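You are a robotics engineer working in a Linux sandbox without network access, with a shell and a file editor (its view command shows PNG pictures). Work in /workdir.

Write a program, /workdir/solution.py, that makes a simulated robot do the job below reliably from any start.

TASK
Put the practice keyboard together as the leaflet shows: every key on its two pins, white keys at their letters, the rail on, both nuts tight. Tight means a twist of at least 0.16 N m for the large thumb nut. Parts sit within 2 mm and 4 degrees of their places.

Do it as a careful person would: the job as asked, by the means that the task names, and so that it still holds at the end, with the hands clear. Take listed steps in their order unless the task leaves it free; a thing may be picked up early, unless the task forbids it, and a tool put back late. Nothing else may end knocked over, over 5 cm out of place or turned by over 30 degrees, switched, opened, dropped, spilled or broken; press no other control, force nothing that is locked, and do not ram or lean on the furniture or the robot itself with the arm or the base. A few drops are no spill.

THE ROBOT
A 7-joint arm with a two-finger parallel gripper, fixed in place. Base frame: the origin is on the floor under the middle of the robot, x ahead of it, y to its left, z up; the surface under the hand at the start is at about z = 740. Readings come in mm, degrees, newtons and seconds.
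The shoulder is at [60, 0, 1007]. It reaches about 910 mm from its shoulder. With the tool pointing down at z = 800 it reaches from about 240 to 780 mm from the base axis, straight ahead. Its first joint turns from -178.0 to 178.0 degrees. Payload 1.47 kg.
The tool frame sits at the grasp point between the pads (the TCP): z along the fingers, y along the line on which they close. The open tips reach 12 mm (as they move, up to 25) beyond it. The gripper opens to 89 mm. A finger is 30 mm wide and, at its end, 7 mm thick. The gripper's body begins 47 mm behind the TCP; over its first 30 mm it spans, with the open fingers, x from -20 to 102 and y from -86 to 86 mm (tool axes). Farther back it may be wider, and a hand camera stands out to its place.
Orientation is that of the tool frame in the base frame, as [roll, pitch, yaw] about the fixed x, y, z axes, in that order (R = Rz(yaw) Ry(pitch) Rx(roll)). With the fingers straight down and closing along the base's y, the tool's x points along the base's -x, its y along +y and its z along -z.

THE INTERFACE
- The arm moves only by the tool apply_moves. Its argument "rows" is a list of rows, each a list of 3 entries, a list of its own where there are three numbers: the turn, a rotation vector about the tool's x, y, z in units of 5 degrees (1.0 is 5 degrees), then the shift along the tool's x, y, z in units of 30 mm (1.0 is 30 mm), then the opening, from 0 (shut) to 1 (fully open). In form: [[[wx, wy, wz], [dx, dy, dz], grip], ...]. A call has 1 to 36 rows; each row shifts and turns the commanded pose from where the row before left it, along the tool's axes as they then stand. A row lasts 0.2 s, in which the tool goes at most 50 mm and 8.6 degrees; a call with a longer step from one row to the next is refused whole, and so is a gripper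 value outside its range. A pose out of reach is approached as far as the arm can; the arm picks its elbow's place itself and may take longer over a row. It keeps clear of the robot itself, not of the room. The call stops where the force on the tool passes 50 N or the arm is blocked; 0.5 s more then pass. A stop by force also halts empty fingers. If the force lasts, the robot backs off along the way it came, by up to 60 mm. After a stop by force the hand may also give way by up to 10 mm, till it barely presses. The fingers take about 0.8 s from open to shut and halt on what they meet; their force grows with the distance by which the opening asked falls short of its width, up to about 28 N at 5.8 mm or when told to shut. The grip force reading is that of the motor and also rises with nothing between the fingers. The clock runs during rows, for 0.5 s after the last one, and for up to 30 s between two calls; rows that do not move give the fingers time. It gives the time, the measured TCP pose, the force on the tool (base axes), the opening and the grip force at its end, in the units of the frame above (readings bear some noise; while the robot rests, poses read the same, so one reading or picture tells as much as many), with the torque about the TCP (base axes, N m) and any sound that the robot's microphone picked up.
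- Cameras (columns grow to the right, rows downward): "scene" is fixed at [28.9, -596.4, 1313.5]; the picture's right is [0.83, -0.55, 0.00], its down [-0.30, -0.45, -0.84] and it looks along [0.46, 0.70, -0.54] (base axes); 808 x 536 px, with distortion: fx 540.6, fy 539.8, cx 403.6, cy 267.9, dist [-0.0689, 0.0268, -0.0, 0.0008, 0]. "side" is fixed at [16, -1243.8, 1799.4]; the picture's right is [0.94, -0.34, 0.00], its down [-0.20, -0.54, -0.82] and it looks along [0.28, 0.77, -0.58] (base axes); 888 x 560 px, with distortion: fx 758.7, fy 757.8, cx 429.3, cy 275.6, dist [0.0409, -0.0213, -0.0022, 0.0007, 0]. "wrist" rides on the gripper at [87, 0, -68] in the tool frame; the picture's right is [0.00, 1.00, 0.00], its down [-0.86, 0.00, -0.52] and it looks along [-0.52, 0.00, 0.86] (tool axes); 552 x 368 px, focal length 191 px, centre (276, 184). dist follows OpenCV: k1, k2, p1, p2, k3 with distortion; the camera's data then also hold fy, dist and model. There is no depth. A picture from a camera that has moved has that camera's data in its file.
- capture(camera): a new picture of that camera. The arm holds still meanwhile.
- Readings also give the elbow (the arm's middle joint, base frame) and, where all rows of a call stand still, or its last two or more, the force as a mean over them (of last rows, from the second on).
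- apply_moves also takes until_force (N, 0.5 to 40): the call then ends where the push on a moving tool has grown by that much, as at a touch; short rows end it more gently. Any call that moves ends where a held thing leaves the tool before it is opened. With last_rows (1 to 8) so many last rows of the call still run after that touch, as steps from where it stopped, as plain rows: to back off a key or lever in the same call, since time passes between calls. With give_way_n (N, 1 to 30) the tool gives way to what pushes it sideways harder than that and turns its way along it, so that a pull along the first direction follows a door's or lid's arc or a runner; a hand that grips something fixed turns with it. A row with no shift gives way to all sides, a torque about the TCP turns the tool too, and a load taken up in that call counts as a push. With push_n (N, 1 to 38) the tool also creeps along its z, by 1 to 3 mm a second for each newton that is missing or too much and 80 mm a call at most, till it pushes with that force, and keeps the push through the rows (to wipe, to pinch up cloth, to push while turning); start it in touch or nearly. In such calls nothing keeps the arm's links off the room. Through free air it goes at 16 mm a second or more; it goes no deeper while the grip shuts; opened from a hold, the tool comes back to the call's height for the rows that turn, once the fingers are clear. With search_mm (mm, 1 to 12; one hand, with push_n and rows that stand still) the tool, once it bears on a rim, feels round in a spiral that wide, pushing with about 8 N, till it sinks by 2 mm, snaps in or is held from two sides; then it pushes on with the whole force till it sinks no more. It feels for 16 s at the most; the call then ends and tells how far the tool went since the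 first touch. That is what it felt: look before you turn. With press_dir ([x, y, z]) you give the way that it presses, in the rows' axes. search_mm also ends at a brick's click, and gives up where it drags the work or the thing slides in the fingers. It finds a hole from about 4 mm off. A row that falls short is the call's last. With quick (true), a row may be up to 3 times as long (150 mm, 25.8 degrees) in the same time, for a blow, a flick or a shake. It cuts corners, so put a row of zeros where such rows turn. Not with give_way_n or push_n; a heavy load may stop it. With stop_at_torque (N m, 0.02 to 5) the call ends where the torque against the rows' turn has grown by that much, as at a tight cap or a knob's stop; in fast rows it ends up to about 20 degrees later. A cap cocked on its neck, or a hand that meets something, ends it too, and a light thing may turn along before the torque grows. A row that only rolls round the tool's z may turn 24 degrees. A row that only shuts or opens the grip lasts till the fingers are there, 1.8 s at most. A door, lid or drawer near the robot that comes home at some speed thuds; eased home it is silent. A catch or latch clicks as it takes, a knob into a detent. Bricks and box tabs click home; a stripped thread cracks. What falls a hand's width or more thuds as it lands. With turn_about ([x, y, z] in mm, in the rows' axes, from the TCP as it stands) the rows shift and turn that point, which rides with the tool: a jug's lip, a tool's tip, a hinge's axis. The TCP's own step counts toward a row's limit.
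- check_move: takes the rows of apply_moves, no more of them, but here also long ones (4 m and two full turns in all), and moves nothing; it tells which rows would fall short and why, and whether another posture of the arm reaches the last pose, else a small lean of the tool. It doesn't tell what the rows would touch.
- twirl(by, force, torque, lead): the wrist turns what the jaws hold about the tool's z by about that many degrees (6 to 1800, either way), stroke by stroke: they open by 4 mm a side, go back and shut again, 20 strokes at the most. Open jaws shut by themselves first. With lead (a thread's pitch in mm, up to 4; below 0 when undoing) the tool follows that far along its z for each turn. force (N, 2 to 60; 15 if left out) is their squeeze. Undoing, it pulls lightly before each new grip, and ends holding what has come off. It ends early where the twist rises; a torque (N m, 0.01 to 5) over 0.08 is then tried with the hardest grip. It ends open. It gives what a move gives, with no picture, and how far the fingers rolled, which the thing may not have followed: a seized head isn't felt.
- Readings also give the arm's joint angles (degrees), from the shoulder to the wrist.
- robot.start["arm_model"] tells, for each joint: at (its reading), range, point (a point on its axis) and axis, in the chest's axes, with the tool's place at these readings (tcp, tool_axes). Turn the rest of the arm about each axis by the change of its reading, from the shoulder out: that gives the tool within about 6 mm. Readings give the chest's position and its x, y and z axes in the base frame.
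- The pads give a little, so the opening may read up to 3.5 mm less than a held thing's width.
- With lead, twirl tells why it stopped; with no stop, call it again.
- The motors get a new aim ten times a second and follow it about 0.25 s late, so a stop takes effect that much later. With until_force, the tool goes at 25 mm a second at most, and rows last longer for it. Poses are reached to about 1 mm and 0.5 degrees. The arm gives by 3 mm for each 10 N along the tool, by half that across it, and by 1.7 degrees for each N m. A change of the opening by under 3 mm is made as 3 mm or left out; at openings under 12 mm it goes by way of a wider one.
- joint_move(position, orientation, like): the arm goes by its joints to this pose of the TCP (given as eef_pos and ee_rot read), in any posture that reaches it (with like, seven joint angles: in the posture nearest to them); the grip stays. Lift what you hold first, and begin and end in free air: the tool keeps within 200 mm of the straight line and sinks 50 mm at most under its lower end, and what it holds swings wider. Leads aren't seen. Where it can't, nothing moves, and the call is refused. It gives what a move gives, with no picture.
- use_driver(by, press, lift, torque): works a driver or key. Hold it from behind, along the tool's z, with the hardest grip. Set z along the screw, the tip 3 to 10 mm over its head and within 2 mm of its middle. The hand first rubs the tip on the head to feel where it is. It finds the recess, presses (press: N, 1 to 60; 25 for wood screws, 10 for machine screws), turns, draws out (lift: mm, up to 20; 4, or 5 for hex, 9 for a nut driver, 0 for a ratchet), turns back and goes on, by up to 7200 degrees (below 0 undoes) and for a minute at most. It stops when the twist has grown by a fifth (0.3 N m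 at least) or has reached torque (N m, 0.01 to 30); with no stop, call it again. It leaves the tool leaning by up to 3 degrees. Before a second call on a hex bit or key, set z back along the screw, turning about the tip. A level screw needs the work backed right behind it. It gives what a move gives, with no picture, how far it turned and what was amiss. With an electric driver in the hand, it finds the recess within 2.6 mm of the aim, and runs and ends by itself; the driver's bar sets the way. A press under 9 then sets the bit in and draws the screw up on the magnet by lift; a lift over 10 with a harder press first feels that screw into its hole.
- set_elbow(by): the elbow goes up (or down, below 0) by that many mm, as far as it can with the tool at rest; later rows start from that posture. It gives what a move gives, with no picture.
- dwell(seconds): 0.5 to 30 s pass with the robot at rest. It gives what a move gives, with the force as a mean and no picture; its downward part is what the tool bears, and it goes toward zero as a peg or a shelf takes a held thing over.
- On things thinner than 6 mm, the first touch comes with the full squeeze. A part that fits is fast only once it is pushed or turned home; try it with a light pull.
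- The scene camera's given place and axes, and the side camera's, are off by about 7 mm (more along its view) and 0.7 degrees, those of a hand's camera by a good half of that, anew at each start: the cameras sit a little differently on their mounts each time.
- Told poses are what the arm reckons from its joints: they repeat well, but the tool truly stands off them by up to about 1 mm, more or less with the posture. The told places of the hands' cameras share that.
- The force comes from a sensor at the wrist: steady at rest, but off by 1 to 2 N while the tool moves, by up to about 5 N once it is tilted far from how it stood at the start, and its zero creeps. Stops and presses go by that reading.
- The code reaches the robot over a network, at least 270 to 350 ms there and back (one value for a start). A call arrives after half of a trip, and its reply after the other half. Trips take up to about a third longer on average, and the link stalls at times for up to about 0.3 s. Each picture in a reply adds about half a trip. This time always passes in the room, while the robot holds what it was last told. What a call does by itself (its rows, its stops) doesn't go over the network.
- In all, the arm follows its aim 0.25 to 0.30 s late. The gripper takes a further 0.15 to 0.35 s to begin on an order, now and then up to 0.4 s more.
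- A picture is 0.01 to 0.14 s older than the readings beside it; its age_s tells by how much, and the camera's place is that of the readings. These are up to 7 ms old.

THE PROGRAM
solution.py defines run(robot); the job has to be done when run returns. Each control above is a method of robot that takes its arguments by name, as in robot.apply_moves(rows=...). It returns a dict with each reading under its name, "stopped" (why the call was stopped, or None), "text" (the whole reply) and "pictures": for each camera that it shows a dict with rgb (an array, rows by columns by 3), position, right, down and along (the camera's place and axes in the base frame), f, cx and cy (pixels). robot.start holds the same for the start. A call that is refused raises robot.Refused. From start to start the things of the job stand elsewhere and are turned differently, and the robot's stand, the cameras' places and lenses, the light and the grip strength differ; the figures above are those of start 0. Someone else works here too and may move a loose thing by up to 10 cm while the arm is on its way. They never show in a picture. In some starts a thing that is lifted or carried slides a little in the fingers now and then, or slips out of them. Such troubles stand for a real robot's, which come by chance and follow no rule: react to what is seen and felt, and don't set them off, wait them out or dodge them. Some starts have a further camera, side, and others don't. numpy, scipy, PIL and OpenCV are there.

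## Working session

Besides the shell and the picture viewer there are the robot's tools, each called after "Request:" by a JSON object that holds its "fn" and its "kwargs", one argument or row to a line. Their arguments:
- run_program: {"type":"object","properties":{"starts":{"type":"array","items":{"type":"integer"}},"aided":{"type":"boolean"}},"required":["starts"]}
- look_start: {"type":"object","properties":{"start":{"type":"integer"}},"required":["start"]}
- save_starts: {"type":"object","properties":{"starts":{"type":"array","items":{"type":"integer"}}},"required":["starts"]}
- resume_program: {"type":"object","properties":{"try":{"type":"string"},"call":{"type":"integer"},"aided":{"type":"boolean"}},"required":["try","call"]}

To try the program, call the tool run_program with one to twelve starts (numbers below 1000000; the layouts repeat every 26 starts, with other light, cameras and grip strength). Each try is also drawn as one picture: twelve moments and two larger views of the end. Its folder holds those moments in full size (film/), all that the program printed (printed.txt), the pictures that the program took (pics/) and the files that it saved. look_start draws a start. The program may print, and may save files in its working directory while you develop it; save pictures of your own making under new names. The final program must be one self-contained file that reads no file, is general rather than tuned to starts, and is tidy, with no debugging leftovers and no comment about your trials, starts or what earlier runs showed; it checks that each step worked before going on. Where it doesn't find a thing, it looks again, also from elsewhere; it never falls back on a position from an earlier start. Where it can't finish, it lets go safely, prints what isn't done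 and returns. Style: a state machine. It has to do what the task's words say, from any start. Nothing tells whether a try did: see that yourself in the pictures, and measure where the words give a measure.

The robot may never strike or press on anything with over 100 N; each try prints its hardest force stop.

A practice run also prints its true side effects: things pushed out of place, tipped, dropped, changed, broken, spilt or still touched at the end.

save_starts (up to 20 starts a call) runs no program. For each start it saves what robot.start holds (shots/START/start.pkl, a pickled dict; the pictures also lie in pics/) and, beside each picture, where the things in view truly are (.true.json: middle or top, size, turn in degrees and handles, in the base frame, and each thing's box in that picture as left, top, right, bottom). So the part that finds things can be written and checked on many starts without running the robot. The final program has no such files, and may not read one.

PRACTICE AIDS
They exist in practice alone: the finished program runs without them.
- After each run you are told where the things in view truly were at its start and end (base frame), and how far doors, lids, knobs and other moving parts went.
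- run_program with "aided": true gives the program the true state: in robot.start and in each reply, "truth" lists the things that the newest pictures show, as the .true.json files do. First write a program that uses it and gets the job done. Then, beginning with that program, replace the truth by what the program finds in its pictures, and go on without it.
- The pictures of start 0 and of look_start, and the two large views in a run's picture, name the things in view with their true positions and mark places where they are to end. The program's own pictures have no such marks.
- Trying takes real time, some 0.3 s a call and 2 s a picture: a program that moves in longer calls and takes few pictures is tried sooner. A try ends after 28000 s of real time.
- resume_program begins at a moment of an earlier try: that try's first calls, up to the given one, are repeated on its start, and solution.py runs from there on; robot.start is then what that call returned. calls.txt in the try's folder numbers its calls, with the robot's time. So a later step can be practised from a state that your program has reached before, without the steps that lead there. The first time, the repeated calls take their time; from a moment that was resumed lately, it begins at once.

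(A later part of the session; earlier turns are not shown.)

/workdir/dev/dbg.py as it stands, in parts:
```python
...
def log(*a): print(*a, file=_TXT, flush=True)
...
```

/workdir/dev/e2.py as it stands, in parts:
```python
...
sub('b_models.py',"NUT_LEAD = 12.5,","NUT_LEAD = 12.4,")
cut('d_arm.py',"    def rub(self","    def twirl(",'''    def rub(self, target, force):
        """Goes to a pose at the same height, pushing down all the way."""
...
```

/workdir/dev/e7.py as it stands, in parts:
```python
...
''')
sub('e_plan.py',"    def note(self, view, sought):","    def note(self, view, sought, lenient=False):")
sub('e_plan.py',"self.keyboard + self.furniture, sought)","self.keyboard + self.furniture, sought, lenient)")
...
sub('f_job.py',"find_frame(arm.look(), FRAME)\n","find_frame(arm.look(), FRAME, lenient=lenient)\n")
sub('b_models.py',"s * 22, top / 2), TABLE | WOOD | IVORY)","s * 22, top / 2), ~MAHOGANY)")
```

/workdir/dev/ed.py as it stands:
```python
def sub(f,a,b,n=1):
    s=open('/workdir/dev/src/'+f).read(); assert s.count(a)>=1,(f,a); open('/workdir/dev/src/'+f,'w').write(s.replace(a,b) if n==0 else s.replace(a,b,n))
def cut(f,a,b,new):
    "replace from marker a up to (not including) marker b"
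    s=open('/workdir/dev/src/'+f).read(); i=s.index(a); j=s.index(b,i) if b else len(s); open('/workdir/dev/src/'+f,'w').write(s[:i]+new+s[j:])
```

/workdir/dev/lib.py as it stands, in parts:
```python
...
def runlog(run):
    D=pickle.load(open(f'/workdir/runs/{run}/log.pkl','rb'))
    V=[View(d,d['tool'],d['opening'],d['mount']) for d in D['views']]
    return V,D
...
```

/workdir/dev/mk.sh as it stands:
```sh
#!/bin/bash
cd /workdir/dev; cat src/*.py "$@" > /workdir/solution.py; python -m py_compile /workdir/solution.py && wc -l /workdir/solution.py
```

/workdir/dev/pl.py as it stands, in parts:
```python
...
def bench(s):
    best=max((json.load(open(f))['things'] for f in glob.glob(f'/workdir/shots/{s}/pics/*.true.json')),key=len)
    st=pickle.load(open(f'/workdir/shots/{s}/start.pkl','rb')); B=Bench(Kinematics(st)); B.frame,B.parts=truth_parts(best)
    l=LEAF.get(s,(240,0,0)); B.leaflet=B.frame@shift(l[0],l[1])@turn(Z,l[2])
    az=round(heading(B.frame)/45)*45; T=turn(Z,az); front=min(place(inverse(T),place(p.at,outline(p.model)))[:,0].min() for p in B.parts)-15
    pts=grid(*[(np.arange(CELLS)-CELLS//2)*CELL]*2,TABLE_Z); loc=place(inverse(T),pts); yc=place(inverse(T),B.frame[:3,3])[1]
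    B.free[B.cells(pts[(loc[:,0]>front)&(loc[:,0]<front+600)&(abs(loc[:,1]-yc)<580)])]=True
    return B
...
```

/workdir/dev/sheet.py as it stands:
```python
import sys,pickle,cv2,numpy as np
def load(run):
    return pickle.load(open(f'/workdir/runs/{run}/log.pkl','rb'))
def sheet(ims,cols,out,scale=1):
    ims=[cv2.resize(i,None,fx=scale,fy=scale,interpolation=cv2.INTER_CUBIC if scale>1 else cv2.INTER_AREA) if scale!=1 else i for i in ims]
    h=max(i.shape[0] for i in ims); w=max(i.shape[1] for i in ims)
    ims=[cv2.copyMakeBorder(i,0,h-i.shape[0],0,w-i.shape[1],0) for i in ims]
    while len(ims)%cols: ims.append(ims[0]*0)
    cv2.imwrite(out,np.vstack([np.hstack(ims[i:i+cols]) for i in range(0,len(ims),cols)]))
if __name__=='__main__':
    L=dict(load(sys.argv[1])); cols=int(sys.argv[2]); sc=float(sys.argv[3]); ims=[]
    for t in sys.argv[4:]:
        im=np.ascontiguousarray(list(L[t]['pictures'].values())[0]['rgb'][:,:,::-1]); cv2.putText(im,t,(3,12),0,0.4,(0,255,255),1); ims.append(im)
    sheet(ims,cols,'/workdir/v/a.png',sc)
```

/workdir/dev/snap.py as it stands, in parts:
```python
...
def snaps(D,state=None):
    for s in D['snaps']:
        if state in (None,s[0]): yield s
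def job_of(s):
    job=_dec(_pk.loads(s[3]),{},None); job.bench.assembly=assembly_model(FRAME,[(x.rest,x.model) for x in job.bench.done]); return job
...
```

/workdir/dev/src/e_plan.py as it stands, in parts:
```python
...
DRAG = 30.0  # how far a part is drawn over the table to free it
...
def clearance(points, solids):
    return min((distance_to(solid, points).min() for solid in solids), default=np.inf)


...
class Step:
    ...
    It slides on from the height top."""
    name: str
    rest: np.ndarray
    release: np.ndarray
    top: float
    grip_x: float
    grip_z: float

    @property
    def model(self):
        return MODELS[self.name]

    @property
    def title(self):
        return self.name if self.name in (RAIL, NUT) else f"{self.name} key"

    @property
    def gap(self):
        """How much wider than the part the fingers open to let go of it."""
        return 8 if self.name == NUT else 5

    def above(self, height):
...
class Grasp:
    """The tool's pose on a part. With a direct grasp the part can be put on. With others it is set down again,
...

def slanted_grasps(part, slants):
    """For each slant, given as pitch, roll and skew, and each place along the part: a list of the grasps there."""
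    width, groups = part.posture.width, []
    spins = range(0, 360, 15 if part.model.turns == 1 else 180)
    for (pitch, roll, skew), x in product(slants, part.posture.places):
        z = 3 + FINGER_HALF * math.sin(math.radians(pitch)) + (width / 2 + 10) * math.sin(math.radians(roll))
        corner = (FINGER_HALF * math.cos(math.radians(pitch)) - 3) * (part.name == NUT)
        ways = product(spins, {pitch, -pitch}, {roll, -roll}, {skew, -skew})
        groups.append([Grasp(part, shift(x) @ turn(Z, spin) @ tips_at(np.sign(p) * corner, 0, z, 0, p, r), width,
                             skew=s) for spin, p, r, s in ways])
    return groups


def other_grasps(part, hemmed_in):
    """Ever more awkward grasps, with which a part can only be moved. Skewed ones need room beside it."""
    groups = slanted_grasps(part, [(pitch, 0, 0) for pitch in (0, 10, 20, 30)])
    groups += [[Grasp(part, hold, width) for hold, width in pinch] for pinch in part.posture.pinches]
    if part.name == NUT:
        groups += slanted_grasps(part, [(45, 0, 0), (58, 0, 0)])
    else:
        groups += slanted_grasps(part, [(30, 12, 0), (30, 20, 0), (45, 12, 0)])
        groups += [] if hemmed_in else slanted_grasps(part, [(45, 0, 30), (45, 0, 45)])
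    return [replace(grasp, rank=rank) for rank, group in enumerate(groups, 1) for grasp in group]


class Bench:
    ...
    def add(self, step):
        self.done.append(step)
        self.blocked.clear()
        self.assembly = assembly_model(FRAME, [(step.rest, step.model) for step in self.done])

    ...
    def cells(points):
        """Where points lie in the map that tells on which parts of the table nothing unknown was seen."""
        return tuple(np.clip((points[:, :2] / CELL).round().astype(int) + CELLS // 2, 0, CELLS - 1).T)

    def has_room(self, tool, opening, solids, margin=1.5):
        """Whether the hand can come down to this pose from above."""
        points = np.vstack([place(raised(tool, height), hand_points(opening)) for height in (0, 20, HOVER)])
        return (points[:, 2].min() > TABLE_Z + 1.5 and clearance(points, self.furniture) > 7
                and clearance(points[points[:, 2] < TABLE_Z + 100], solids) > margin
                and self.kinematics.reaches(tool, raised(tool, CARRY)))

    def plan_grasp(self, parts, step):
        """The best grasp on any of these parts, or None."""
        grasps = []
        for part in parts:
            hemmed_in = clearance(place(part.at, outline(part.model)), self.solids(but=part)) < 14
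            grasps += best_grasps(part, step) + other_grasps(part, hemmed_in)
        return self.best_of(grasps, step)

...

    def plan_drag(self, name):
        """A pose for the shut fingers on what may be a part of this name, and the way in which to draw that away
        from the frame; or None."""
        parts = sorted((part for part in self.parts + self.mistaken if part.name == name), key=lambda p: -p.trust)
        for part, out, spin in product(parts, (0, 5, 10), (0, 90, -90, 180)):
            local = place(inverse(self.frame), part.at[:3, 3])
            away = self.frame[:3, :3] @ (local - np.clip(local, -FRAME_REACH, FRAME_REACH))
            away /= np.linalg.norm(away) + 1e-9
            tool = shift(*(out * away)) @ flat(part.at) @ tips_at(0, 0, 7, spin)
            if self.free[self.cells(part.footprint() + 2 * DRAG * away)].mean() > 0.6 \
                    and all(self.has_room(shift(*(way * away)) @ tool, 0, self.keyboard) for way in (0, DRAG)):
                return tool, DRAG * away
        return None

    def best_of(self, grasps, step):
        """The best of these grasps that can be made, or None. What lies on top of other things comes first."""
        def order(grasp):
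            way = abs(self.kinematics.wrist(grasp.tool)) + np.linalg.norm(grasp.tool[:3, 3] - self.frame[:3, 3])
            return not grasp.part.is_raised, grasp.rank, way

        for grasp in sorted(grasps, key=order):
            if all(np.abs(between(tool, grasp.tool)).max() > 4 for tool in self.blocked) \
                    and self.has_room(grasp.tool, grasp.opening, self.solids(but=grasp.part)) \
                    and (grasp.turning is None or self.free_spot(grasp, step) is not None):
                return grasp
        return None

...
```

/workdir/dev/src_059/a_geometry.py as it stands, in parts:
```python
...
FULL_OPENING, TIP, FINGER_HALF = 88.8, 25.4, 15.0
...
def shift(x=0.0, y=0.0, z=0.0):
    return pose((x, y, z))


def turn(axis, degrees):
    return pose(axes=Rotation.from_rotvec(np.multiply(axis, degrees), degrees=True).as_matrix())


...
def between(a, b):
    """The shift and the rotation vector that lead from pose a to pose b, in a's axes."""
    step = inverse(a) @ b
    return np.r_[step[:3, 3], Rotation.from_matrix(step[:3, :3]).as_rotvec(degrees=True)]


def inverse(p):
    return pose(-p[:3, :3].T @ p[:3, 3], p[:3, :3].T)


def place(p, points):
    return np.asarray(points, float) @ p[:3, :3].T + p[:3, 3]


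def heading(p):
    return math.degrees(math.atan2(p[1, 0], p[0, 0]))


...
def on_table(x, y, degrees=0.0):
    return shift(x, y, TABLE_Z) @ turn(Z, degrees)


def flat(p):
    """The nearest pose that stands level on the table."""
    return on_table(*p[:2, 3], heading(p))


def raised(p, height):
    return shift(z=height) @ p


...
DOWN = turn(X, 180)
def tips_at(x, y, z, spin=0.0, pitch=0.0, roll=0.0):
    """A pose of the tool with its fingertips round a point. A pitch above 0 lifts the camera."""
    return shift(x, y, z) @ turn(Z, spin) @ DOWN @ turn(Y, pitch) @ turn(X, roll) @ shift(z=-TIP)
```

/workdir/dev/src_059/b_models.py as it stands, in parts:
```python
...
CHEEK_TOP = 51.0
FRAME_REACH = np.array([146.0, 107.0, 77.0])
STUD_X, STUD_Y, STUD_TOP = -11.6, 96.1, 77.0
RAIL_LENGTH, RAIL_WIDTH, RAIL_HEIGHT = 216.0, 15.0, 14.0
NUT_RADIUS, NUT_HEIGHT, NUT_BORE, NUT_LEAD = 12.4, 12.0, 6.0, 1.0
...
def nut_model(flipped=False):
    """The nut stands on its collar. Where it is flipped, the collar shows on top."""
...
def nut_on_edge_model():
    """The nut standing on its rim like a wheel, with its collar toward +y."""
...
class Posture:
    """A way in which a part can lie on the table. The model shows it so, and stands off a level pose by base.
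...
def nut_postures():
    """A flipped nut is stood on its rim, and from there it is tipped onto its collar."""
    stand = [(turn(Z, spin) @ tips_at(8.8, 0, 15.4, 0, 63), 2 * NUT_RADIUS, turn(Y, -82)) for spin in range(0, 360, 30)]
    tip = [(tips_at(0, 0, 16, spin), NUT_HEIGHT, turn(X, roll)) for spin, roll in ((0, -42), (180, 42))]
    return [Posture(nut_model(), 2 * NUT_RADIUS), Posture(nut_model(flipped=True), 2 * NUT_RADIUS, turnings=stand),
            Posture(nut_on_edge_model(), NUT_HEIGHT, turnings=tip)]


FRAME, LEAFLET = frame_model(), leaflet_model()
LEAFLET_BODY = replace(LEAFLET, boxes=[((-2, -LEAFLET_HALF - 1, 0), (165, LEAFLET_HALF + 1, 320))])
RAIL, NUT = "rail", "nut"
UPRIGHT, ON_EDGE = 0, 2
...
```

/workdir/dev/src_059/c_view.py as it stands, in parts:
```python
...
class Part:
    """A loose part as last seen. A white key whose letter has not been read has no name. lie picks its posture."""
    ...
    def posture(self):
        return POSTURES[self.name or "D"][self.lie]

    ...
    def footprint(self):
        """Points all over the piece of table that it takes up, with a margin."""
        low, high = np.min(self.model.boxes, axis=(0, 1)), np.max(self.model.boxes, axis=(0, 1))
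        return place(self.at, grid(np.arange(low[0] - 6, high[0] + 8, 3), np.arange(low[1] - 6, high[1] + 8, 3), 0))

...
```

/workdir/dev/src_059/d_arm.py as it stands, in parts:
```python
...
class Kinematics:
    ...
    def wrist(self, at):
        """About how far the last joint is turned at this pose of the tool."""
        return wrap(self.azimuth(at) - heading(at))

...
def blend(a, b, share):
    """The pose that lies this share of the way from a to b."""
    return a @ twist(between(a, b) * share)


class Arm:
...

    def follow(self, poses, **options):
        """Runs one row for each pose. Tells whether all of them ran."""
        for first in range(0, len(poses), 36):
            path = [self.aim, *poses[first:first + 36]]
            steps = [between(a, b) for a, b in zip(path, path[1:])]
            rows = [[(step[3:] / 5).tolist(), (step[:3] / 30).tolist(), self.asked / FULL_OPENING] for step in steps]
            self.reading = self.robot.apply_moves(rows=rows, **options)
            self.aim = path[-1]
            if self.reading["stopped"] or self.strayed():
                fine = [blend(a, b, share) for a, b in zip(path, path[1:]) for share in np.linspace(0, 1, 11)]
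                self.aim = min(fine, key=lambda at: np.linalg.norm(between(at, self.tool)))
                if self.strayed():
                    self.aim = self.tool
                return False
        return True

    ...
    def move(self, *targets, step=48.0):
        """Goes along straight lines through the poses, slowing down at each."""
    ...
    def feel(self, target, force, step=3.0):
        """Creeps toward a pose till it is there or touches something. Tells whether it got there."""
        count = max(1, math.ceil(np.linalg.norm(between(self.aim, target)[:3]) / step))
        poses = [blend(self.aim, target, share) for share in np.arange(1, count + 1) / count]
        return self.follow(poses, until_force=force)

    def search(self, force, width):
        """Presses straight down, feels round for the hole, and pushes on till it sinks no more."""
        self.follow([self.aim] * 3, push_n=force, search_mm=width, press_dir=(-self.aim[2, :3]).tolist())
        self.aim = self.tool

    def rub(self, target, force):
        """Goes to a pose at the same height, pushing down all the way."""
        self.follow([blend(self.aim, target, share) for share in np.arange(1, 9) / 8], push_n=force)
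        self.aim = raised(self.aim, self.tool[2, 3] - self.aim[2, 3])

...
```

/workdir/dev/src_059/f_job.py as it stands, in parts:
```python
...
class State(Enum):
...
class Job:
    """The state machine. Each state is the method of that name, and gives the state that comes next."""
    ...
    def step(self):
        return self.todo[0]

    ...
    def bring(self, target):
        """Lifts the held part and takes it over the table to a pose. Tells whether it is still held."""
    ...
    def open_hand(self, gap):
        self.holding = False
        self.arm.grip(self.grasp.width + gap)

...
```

```bash
cd /workdir/runs/060_start360; tail -n 110 calls.txt | awk '{printf "%s:%s:%s ", $1,$2,substr($4,1,4)}'; echo; ls pics | grep png | tail -32 | tr '\n' ' '; cat > /tmp/pics.py <<'E'
import sys,glob,cv2; sys.path.insert(0,'/workdir/dev')
from sheet import sheet
r=sys.argv[1]; fs=sorted(glob.glob(f'/workdir/runs/{r}/pics/*wrist.png'))
idx=eval(sys.argv[2]); sc=float(sys.argv[3]) if len(sys.argv)>3 else 1; cols=int(sys.argv[4]) if len(sys.argv)>4 else 3
ims=[]
for i in idx:
    im=cv2.resize(cv2.imread(fs[i]),None,fx=sc,fy=sc,interpolation=cv2.INTER_CUBIC); cv2.putText(im,f'{i%len(fs)} {fs[i][-13:-10]}',(3,14),0,.5,(0,255,255),1); ims.append(im)
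sheet(ims,cols,'/workdir/v/a.png')
E
python /tmp/pics.py 060_start360 "range(-32,-12)" 0.8 4
```

```text
287:552.2:appl 288:557.8:appl 289:559.2:join 290:559.6:capt 291:561.3:appl 292:562.5:join 293:564.9:appl 294:565.3:capt 295:567.4:appl 296:569.7:appl 297:571.5:appl 298:572.8:appl 299:575.5:appl 300:576.8:join 301:577.2:capt 302:581.3:appl 303:582.6:join 304:583.0:capt 305:584.7:appl 306:585.9:join 307:588.2:appl 308:588.5:capt 309:590.6:appl 310:595.4:appl 311:599.7:appl 312:601.6:appl 313:603.5:appl 314:605.7:appl 315:609.2:appl 316:610.4:join 317:610.7:capt 318:612.5:appl 319:613.6:join 320:616.0:appl 321:616.3:capt 322:618.4:appl 323:623.4:appl 324:623.7:capt 325:625.1:join 326:627.0:appl 327:629.6:appl 328:631.8:appl 329:633.1:appl 330:695.5:twir 331:756.5:twir 332:757.8:appl 333:793.9:twir 334:795.8:appl 335:797.4:appl 336:797.8:capt 337:801.2:appl 338:802.5:join 339:802.8:capt 340:806.5:appl 341:808.0:join 342:808.3:capt 343:812.1:appl 344:813.5:join 345:813.9:capt 346:820.0:appl 347:822.2:join 348:822.6:capt 349:826.5:appl 350:827.8:join 351:828.3:capt 352:833.2:appl 353:834.9:join 354:835.3:capt 355:838.9:appl 356:840.5:join 357:840.9:capt 358:844.7:appl 359:846.1:join 360:846.5:capt 361:852.7:appl 362:855.0:join 363:855.3:capt 364:859.3:appl 365:860.7:join 366:861.0:capt 367:866.1:appl 368:867.7:join 369:868.1:capt 370:871.8:appl 371:873.1:join 372:873.5:capt 373:877.3:appl 374:878.8:join 375:879.2:capt 376:885.3:appl 377:887.0:join 378:887.4:capt 379:891.1:appl 380:892.4:join 381:892.7:capt 382:897.7:appl 383:899.3:join 384:899.6:capt 385:903.4:appl 386:904.9:join 387:905.3:capt 388:909.0:appl 389:910.4:join 390:910.7:capt 391:916.8:appl 392:918.9:join 393:919.2:capt 394:923.1:appl 395:924.4:join 396:924.7:capt 
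321_wrist.png 324_wrist.png 330_wrist.png 335_wrist.png 339_wrist.png 346_wrist.png 350_wrist.png 354_wrist.png 363_wrist.png 368_wrist.png 371_wrist.png 386_wrist.png 389_wrist.png 392_wrist.png 395_wrist.png 398_wrist.png 401_wrist.png 404_wrist.png 408_wrist.png 411_wrist.png 414_wrist.png 417_wrist.png 420_wrist.png 423_wrist.png 426_wrist.png 430_wrist.png 433_wrist.png 436_wrist.png 439_wrist.png 442_wrist.png 445_wrist.png 448_wrist.png 
```

View /workdir/v/a.png

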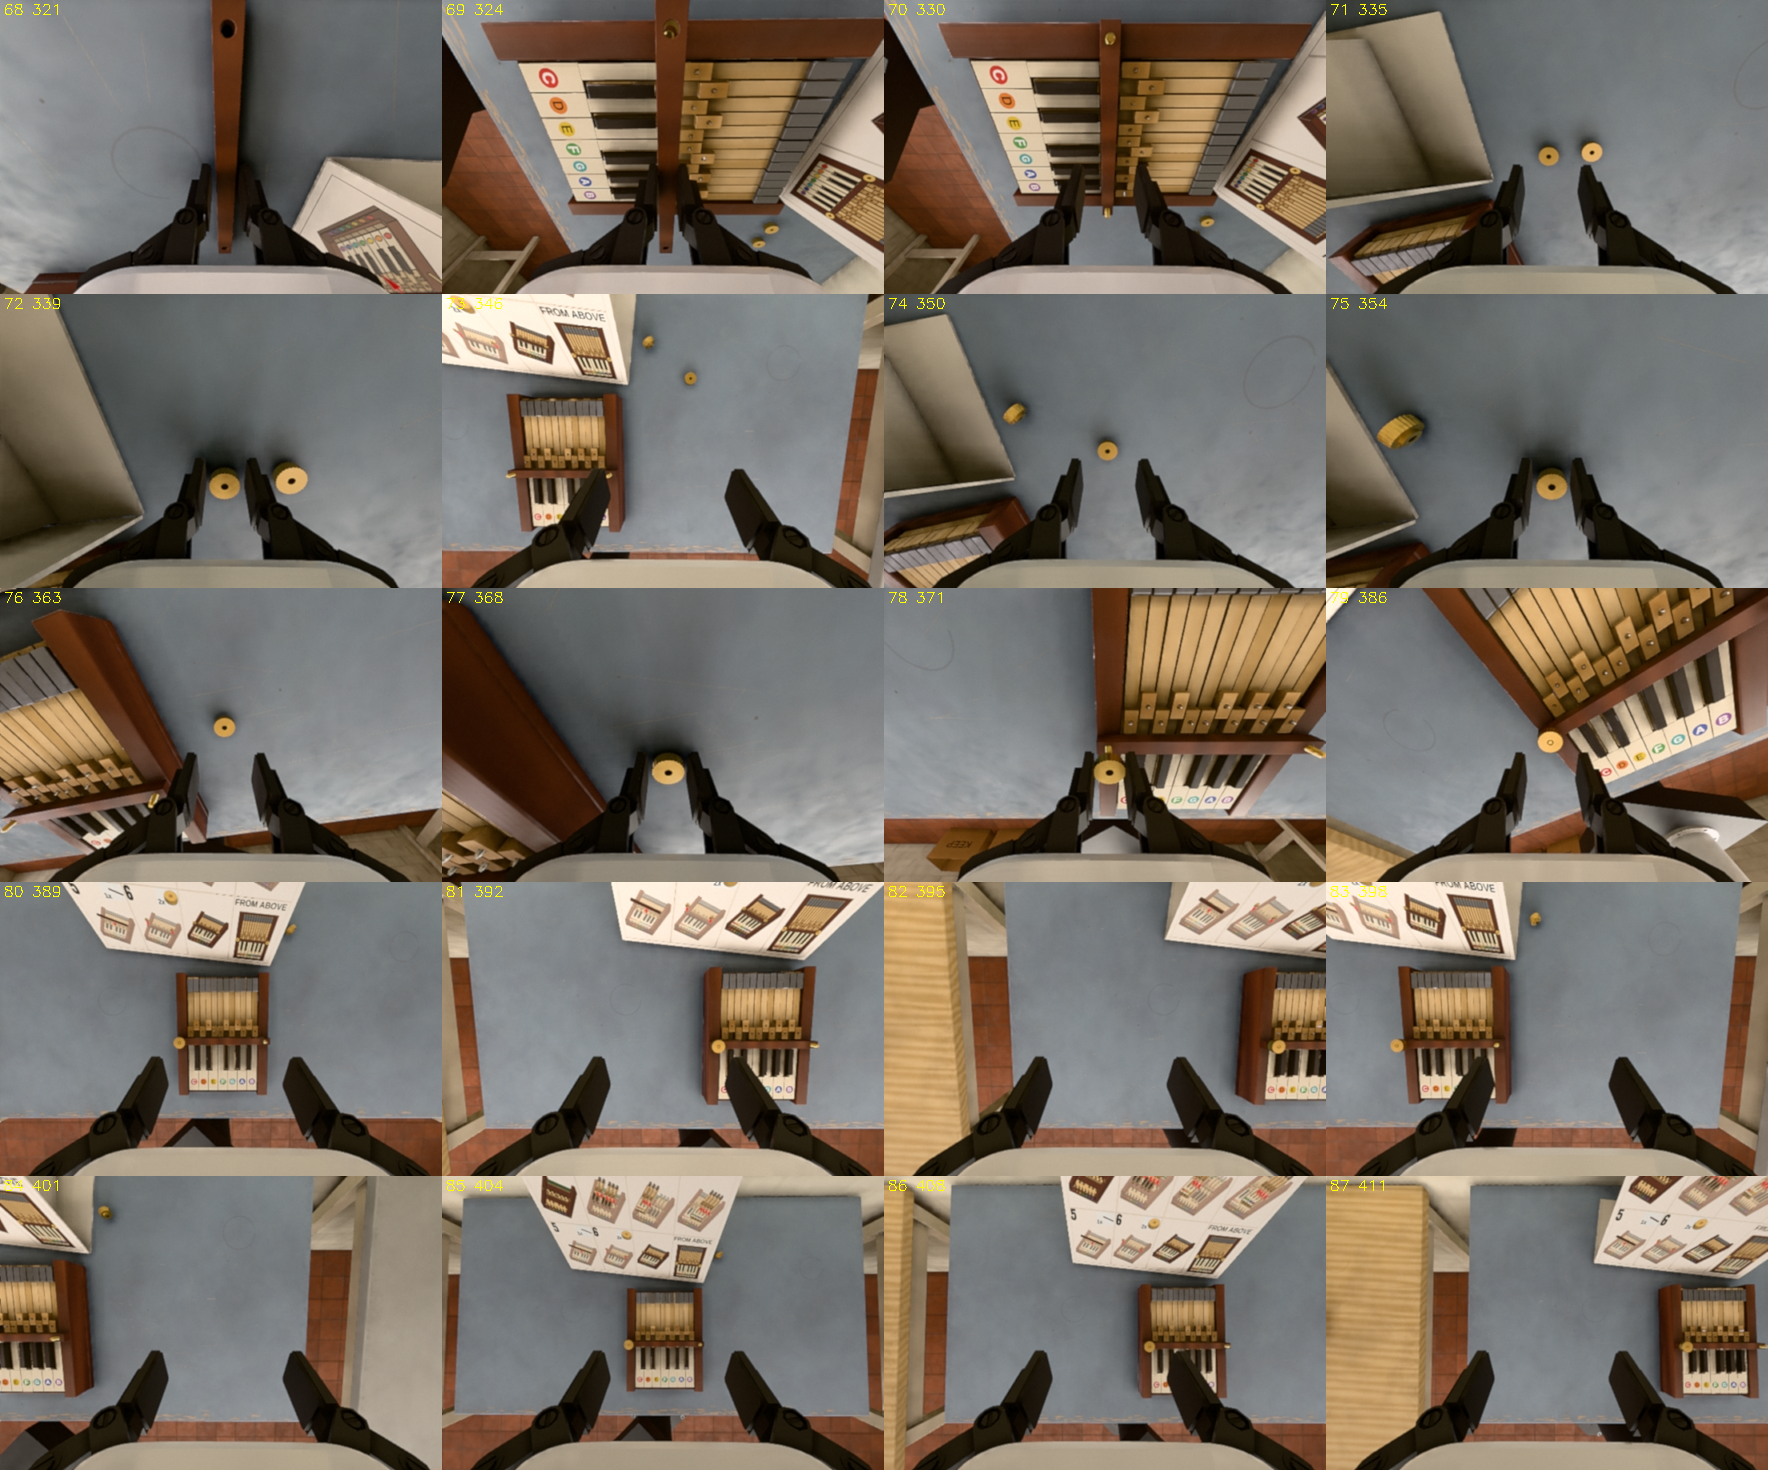

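```bash
cd /workdir/dev; cat > /tmp/ed3.py <<'E'
import sys; sys.path.insert(0,'/workdir/dev')
from ed import *
sub('a_geometry.py','''@ turn(X, roll) @ shift(z=-TIP)
''','''@ turn(X, roll) @ shift(z=-TIP)


def corner_down(spin, pitch):
    """A pitched pose of the tool for a small thing at the origin: the lower corners of the tips come down beside it."""
    ahead, up = FINGER_HALF * math.cos(math.radians(pitch)) - 3, FINGER_HALF * math.sin(math.radians(abs(pitch))) + 3
    return turn(Z, spin) @ tips_at(np.sign(pitch) * ahead, 0, up, 0, pitch)
''')
sub('b_models.py','FRAME_REACH = np.array([146.0, 107.0, 77.0])\n','')
cut('b_models.py','    return [Posture(nut_model(), 2 * NUT_RADIUS), Posture(nut_model(flipped','\n\nFRAME, LEAFLET','''    by_rim = [[(corner_down(spin, s * pitch), 2 * NUT_RADIUS) for spin in (90, -90) for s in (1, -1)]
              for pitch in (0, 20, 30, 45, 58)]
    return [Posture(nut_model(), 2 * NUT_RADIUS), Posture(nut_model(flipped=True), 2 * NUT_RADIUS, turnings=stand),
            Posture(nut_on_edge_model(), NUT_HEIGHT, pinches=by_rim, turnings=tip)]
''')
cut('e_plan.py','def slanted_grasps','def other_grasps','''def slanted_grasps(part, slants):
    """For each slant, given as pitch, roll and skew, and each place along the part: a list of the grasps there."""
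    def hold(x, spin, pitch, roll):
        if part.name == NUT:
            return corner_down(spin, pitch)
        sines = np.abs(np.sin(np.radians([pitch, roll])))
        return tips_at(x, 0, 3 + sines @ (FINGER_HALF, width / 2 + 10), spin, pitch, roll)

    width, spins = part.posture.width, range(0, 360, 15 if part.model.turns == 1 else 180)
    return [[Grasp(part, hold(x, spin, p, r), width, skew=s)
             for spin, p, r, s in product(spins, {pitch, -pitch}, {roll, -roll}, {skew, -skew})]
            for (pitch, roll, skew), x in product(slants, part.posture.places)]


''')
cut('e_plan.py','    def plan_drag','    def best_of','''    def plan_drag(self, name):
        """A pose for the shut fingers on what may be a part of this name, and the way to draw it; or None."""
        parts = sorted((part for part in self.parts + self.mistaken if part.name == name), key=lambda p: -p.trust)
        for part in parts:
            for way, pitch, out, spin in product(self.ways_out(part)[:3], (0, 30, 45, 58), (0, 5, 10), range(0, 360, 30)):
                tool = shift(*(out * way)) @ flat(part.at) @ corner_down(spin, pitch)
                if all(self.has_room(shift(*(length * way)) @ tool, 0, self.keyboard) for length in (0, DRAG)):
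                    return tool, DRAG * way
        return None

    def ways_out(self, part):
        """The directions in which a part can be drawn over the table, best first: away from the frame and the
        leaflet, back into reach, and across its length."""
        def merit(way):
            points = place(part.at, part.model.core) + DRAG * way
            far = np.linalg.norm((points.mean(0) - self.kinematics.shoulder)[:2])
            return min(clearance(points, self.keyboard + self.furniture), 70) - max(far, 650) \\
                + 10 * abs(way @ part.at[:3, 1])

        ways = [(flat(part.at) @ turn(Z, angle))[:3, 0] for angle in range(0, 360, 30)]
        return sorted((way for way in ways if self.free[self.cells(part.footprint() + 2 * DRAG * way)].mean() > 0.6),
                      key=merit, reverse=True)

''')
sub('d_arm.py','''        self.follow([blend(self.aim, target, share) for share in np.arange(1, 9) / 8], push_n=force)
''','''        self.follow([blend(self.aim, target, share) for share in np.arange(1, 9) / 8], push_n=force,
                    press_dir=self.down)
''')
sub('d_arm.py','press_dir=(-self.aim[2, :3]).tolist())','press_dir=self.down)')
sub('d_arm.py','''    def follow(self, poses''','''    @property
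    def down(self):
        """The way down, in the tool's axes."""
        return (-self.aim[2, :3]).tolist()

    def follow(self, poses''')
E
python /tmp/ed3.py; cat > x10.py <<'E'


_steps, _bring, _dropped = leaflet_steps, Job.bring, []
def leaflet_steps(): return _steps()[13:]
def _drop_bring(self, target):
    g, arm = self.grasp, self.arm
    if g.part.name != NUT or len(self.todo) in _dropped: return _bring(self, target)
    _dropped.append(len(self.todo))
    rng = np.random.default_rng(int(abs(self.bench.frame[0, 3]) * 10) + len(self.todo) + int(arm.reading['clock']))
    up = raised(arm.aim, rng.uniform(40, 90))
    arm.move(up, step=35)
    log('  DROP', between(self.bench.frame, self.held)[[0, 1, 2]], g.rank)
    arm.asked = g.width + 3
    way = (target @ g.hold)[:3, 3] - up[:3, 3]; way[2] = 0; way *= rng.uniform(0, 8) / np.linalg.norm(way)
    arm.follow([shift(*(way * k)) @ up for k in range(1, 7)])
    self.holding = False
    return False
def _carry(self):
    if not self.bring(self.grasp.part.at) : return State.LOOK_AROUND
    log('  GOT')
    x, y = (-100, 0) if len(self.todo) == 2 else (-30, 0)
    _bring(self, self.bench.frame @ shift(x + 100, y + 40 * len(self.todo) - 60, 60))
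    self.arm.move(self.bench.frame @ shift(x * 0 + 85, 40 * len(self.todo) - 60, 12) @ self.grasp.hold @ shift(z=-10))
    self.open_hand(4)
    self.todo.pop(0); self.spent.clear()
    return State.CHOOSE
Job.bring = _drop_bring
Job.carry = _carry
E
./mk.sh dbg.py; cat > q3.py <<'E'
exec(open('/workdir/dev/snap.py').read())
import time
for r in ('055_start69','055_start74','055_start67','053_start61'):
    V,D=runlog(r)
    for s in list(snaps(D,'SURVEY'))[-3:-1]:
        job=job_of(s); b=job.bench; t=time.time()
        p=b.plan_drag(job.step.name)
        print(r,s[1], None if p is None else (between(b.frame,p[0]@shift(z=TIP)@DOWN).round(),(p[1]@b.frame[:3,:3]).round()),round(time.time()-t,1))
# the nut beside the leaflet
V,D=runlog('055_start74'); job=job_of(list(snaps(D,'SURVEY'))[-1]); b=job.bench
b.parts=[]; st=leaflet_steps()
for x in st[:14]: b.add(x)
print(between(b.frame,b.leaflet).round())
for hd in range(0,180,20):
    n=Part(NUT,on_table(709,407,hd),2,3); b.parts=[n]; t=time.time()
    g=b.plan_grasp([n],st[14]); t1=time.time(); p=b.plan_drag(NUT)
    print(hd, None if g is None else (g.rank,g.width), None if p is None else (between(b.frame,p[0]@shift(z=TIP)@DOWN).round(),(p[1]@b.frame[:3,:3]).round()),round(t1-t,1),round(time.time()-t1,1))
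n=Part(NUT,on_table(709,407,hd),0,3); b.parts=[n]; g=b.plan_grasp([n],st[14]); print(None if g is None else (g.rank,g.width))
E
python q3.py
```

```text
1834 /workdir/solution.py
055_start69 230 (array([  4., 169.,   3.,  -0.,   0.,  -4.]), array([ 2., 30.,  0.])) 0.0
055_start69 252 (array([  4., 169.,   3.,  -0.,   0.,  -4.]), array([ 2., 30.,  0.])) 0.0
055_start74 263 (array([-35., 131.,   3.,  -0.,  -0.,  88.]), array([ 1., 30.,  0.])) 0.1
055_start74 278 (array([-35., 131.,   3.,  -0.,  -0.,  88.]), array([ 1., 30.,  0.])) 0.1
055_start67 271 (array([ 12., 128.,   3.,  -0.,  -0.,  90.]), array([ 0., 30.,  0.])) 0.1
055_start67 286 (array([ 12., 128.,   3.,  -0.,  -0.,  90.]), array([ 0., 30.,  0.])) 0.1
053_start61 229 (array([-46., 126.,   3.,  -0.,  -0.,  95.]), array([-3., 30.,  0.])) 0.1
053_start61 264 (array([-130.,  129.,    3.,   -0.,   -0.,  176.]), array([ 2., 30.,  0.])) 0.0
[202.  88.   0.   0.  -0.  -7.]
0 (8, 24.8) (array([ 264., -165.,   14.,   18.,  -43.,   43.]), array([-21., -21.,   0.])) 0.0 0.0
20 None (array([ 265., -166.,   14.,   14.,  -44.,   33.]), array([-25., -17.,   0.])) 0.0 0.0
40 None (array([ 266., -168.,   14.,   10.,  -44.,   24.]), array([-17., -25.,   0.])) 0.0 0.0
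60 (11, 12.0) (array([ 264., -165.,   14.,   18.,  -43.,   43.]), array([-21., -21.,   0.])) 0.0 0.1
80 (10, 12.0) (array([ 265., -166.,   14.,   14.,  -44.,   33.]), array([-25., -17.,   0.])) 0.0 0.0
100 None (array([ 266., -168.,   14.,   10.,  -44.,   24.]), array([-27., -13.,   0.])) 0.0 0.1
120 None (array([ 264., -165.,   14.,   18.,  -43.,   43.]), array([-29.,  -8.,   0.])) 0.0 0.1
140 None (array([ 265., -166.,   14.,   14.,  -44.,   33.]), array([-25., -17.,   0.])) 0.0 0.1
160 (9, 24.8) (array([ 266., -168.,   14.,   10.,  -44.,   24.]), array([-27., -13.,   0.])) 0.0 0.1
(5, 24.8)
```

```bash
cd /workdir/dev; python - <<'E'
s=open('x10.py').read()
i=s.index('def _carry'); j=s.index('Job.bring =')
s=s[:i]+'''def _carry(self):
    g = self.grasp
    spin = turn(Z, heading(g.hold)); g.part.at, g.hold = g.part.at @ spin, inverse(spin) @ g.hold
    at = self.bench.frame @ shift(75, 50 * len(self.todo) - 75, 14)
    if not self.bring(raised(at, 60)): return State.LOOK_AROUND
    log('  GOT')
    self.arm.feel(at @ g.hold, 4, 5)
    self.open_hand(4)
    self.todo.pop(0); self.spent.clear()
    return State.CHOOSE
'''+s[j:]
open('x10.py','w').write(s)
E
./mk.sh dbg.py x10.py
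```

```text
1863 /workdir/solution.py
```

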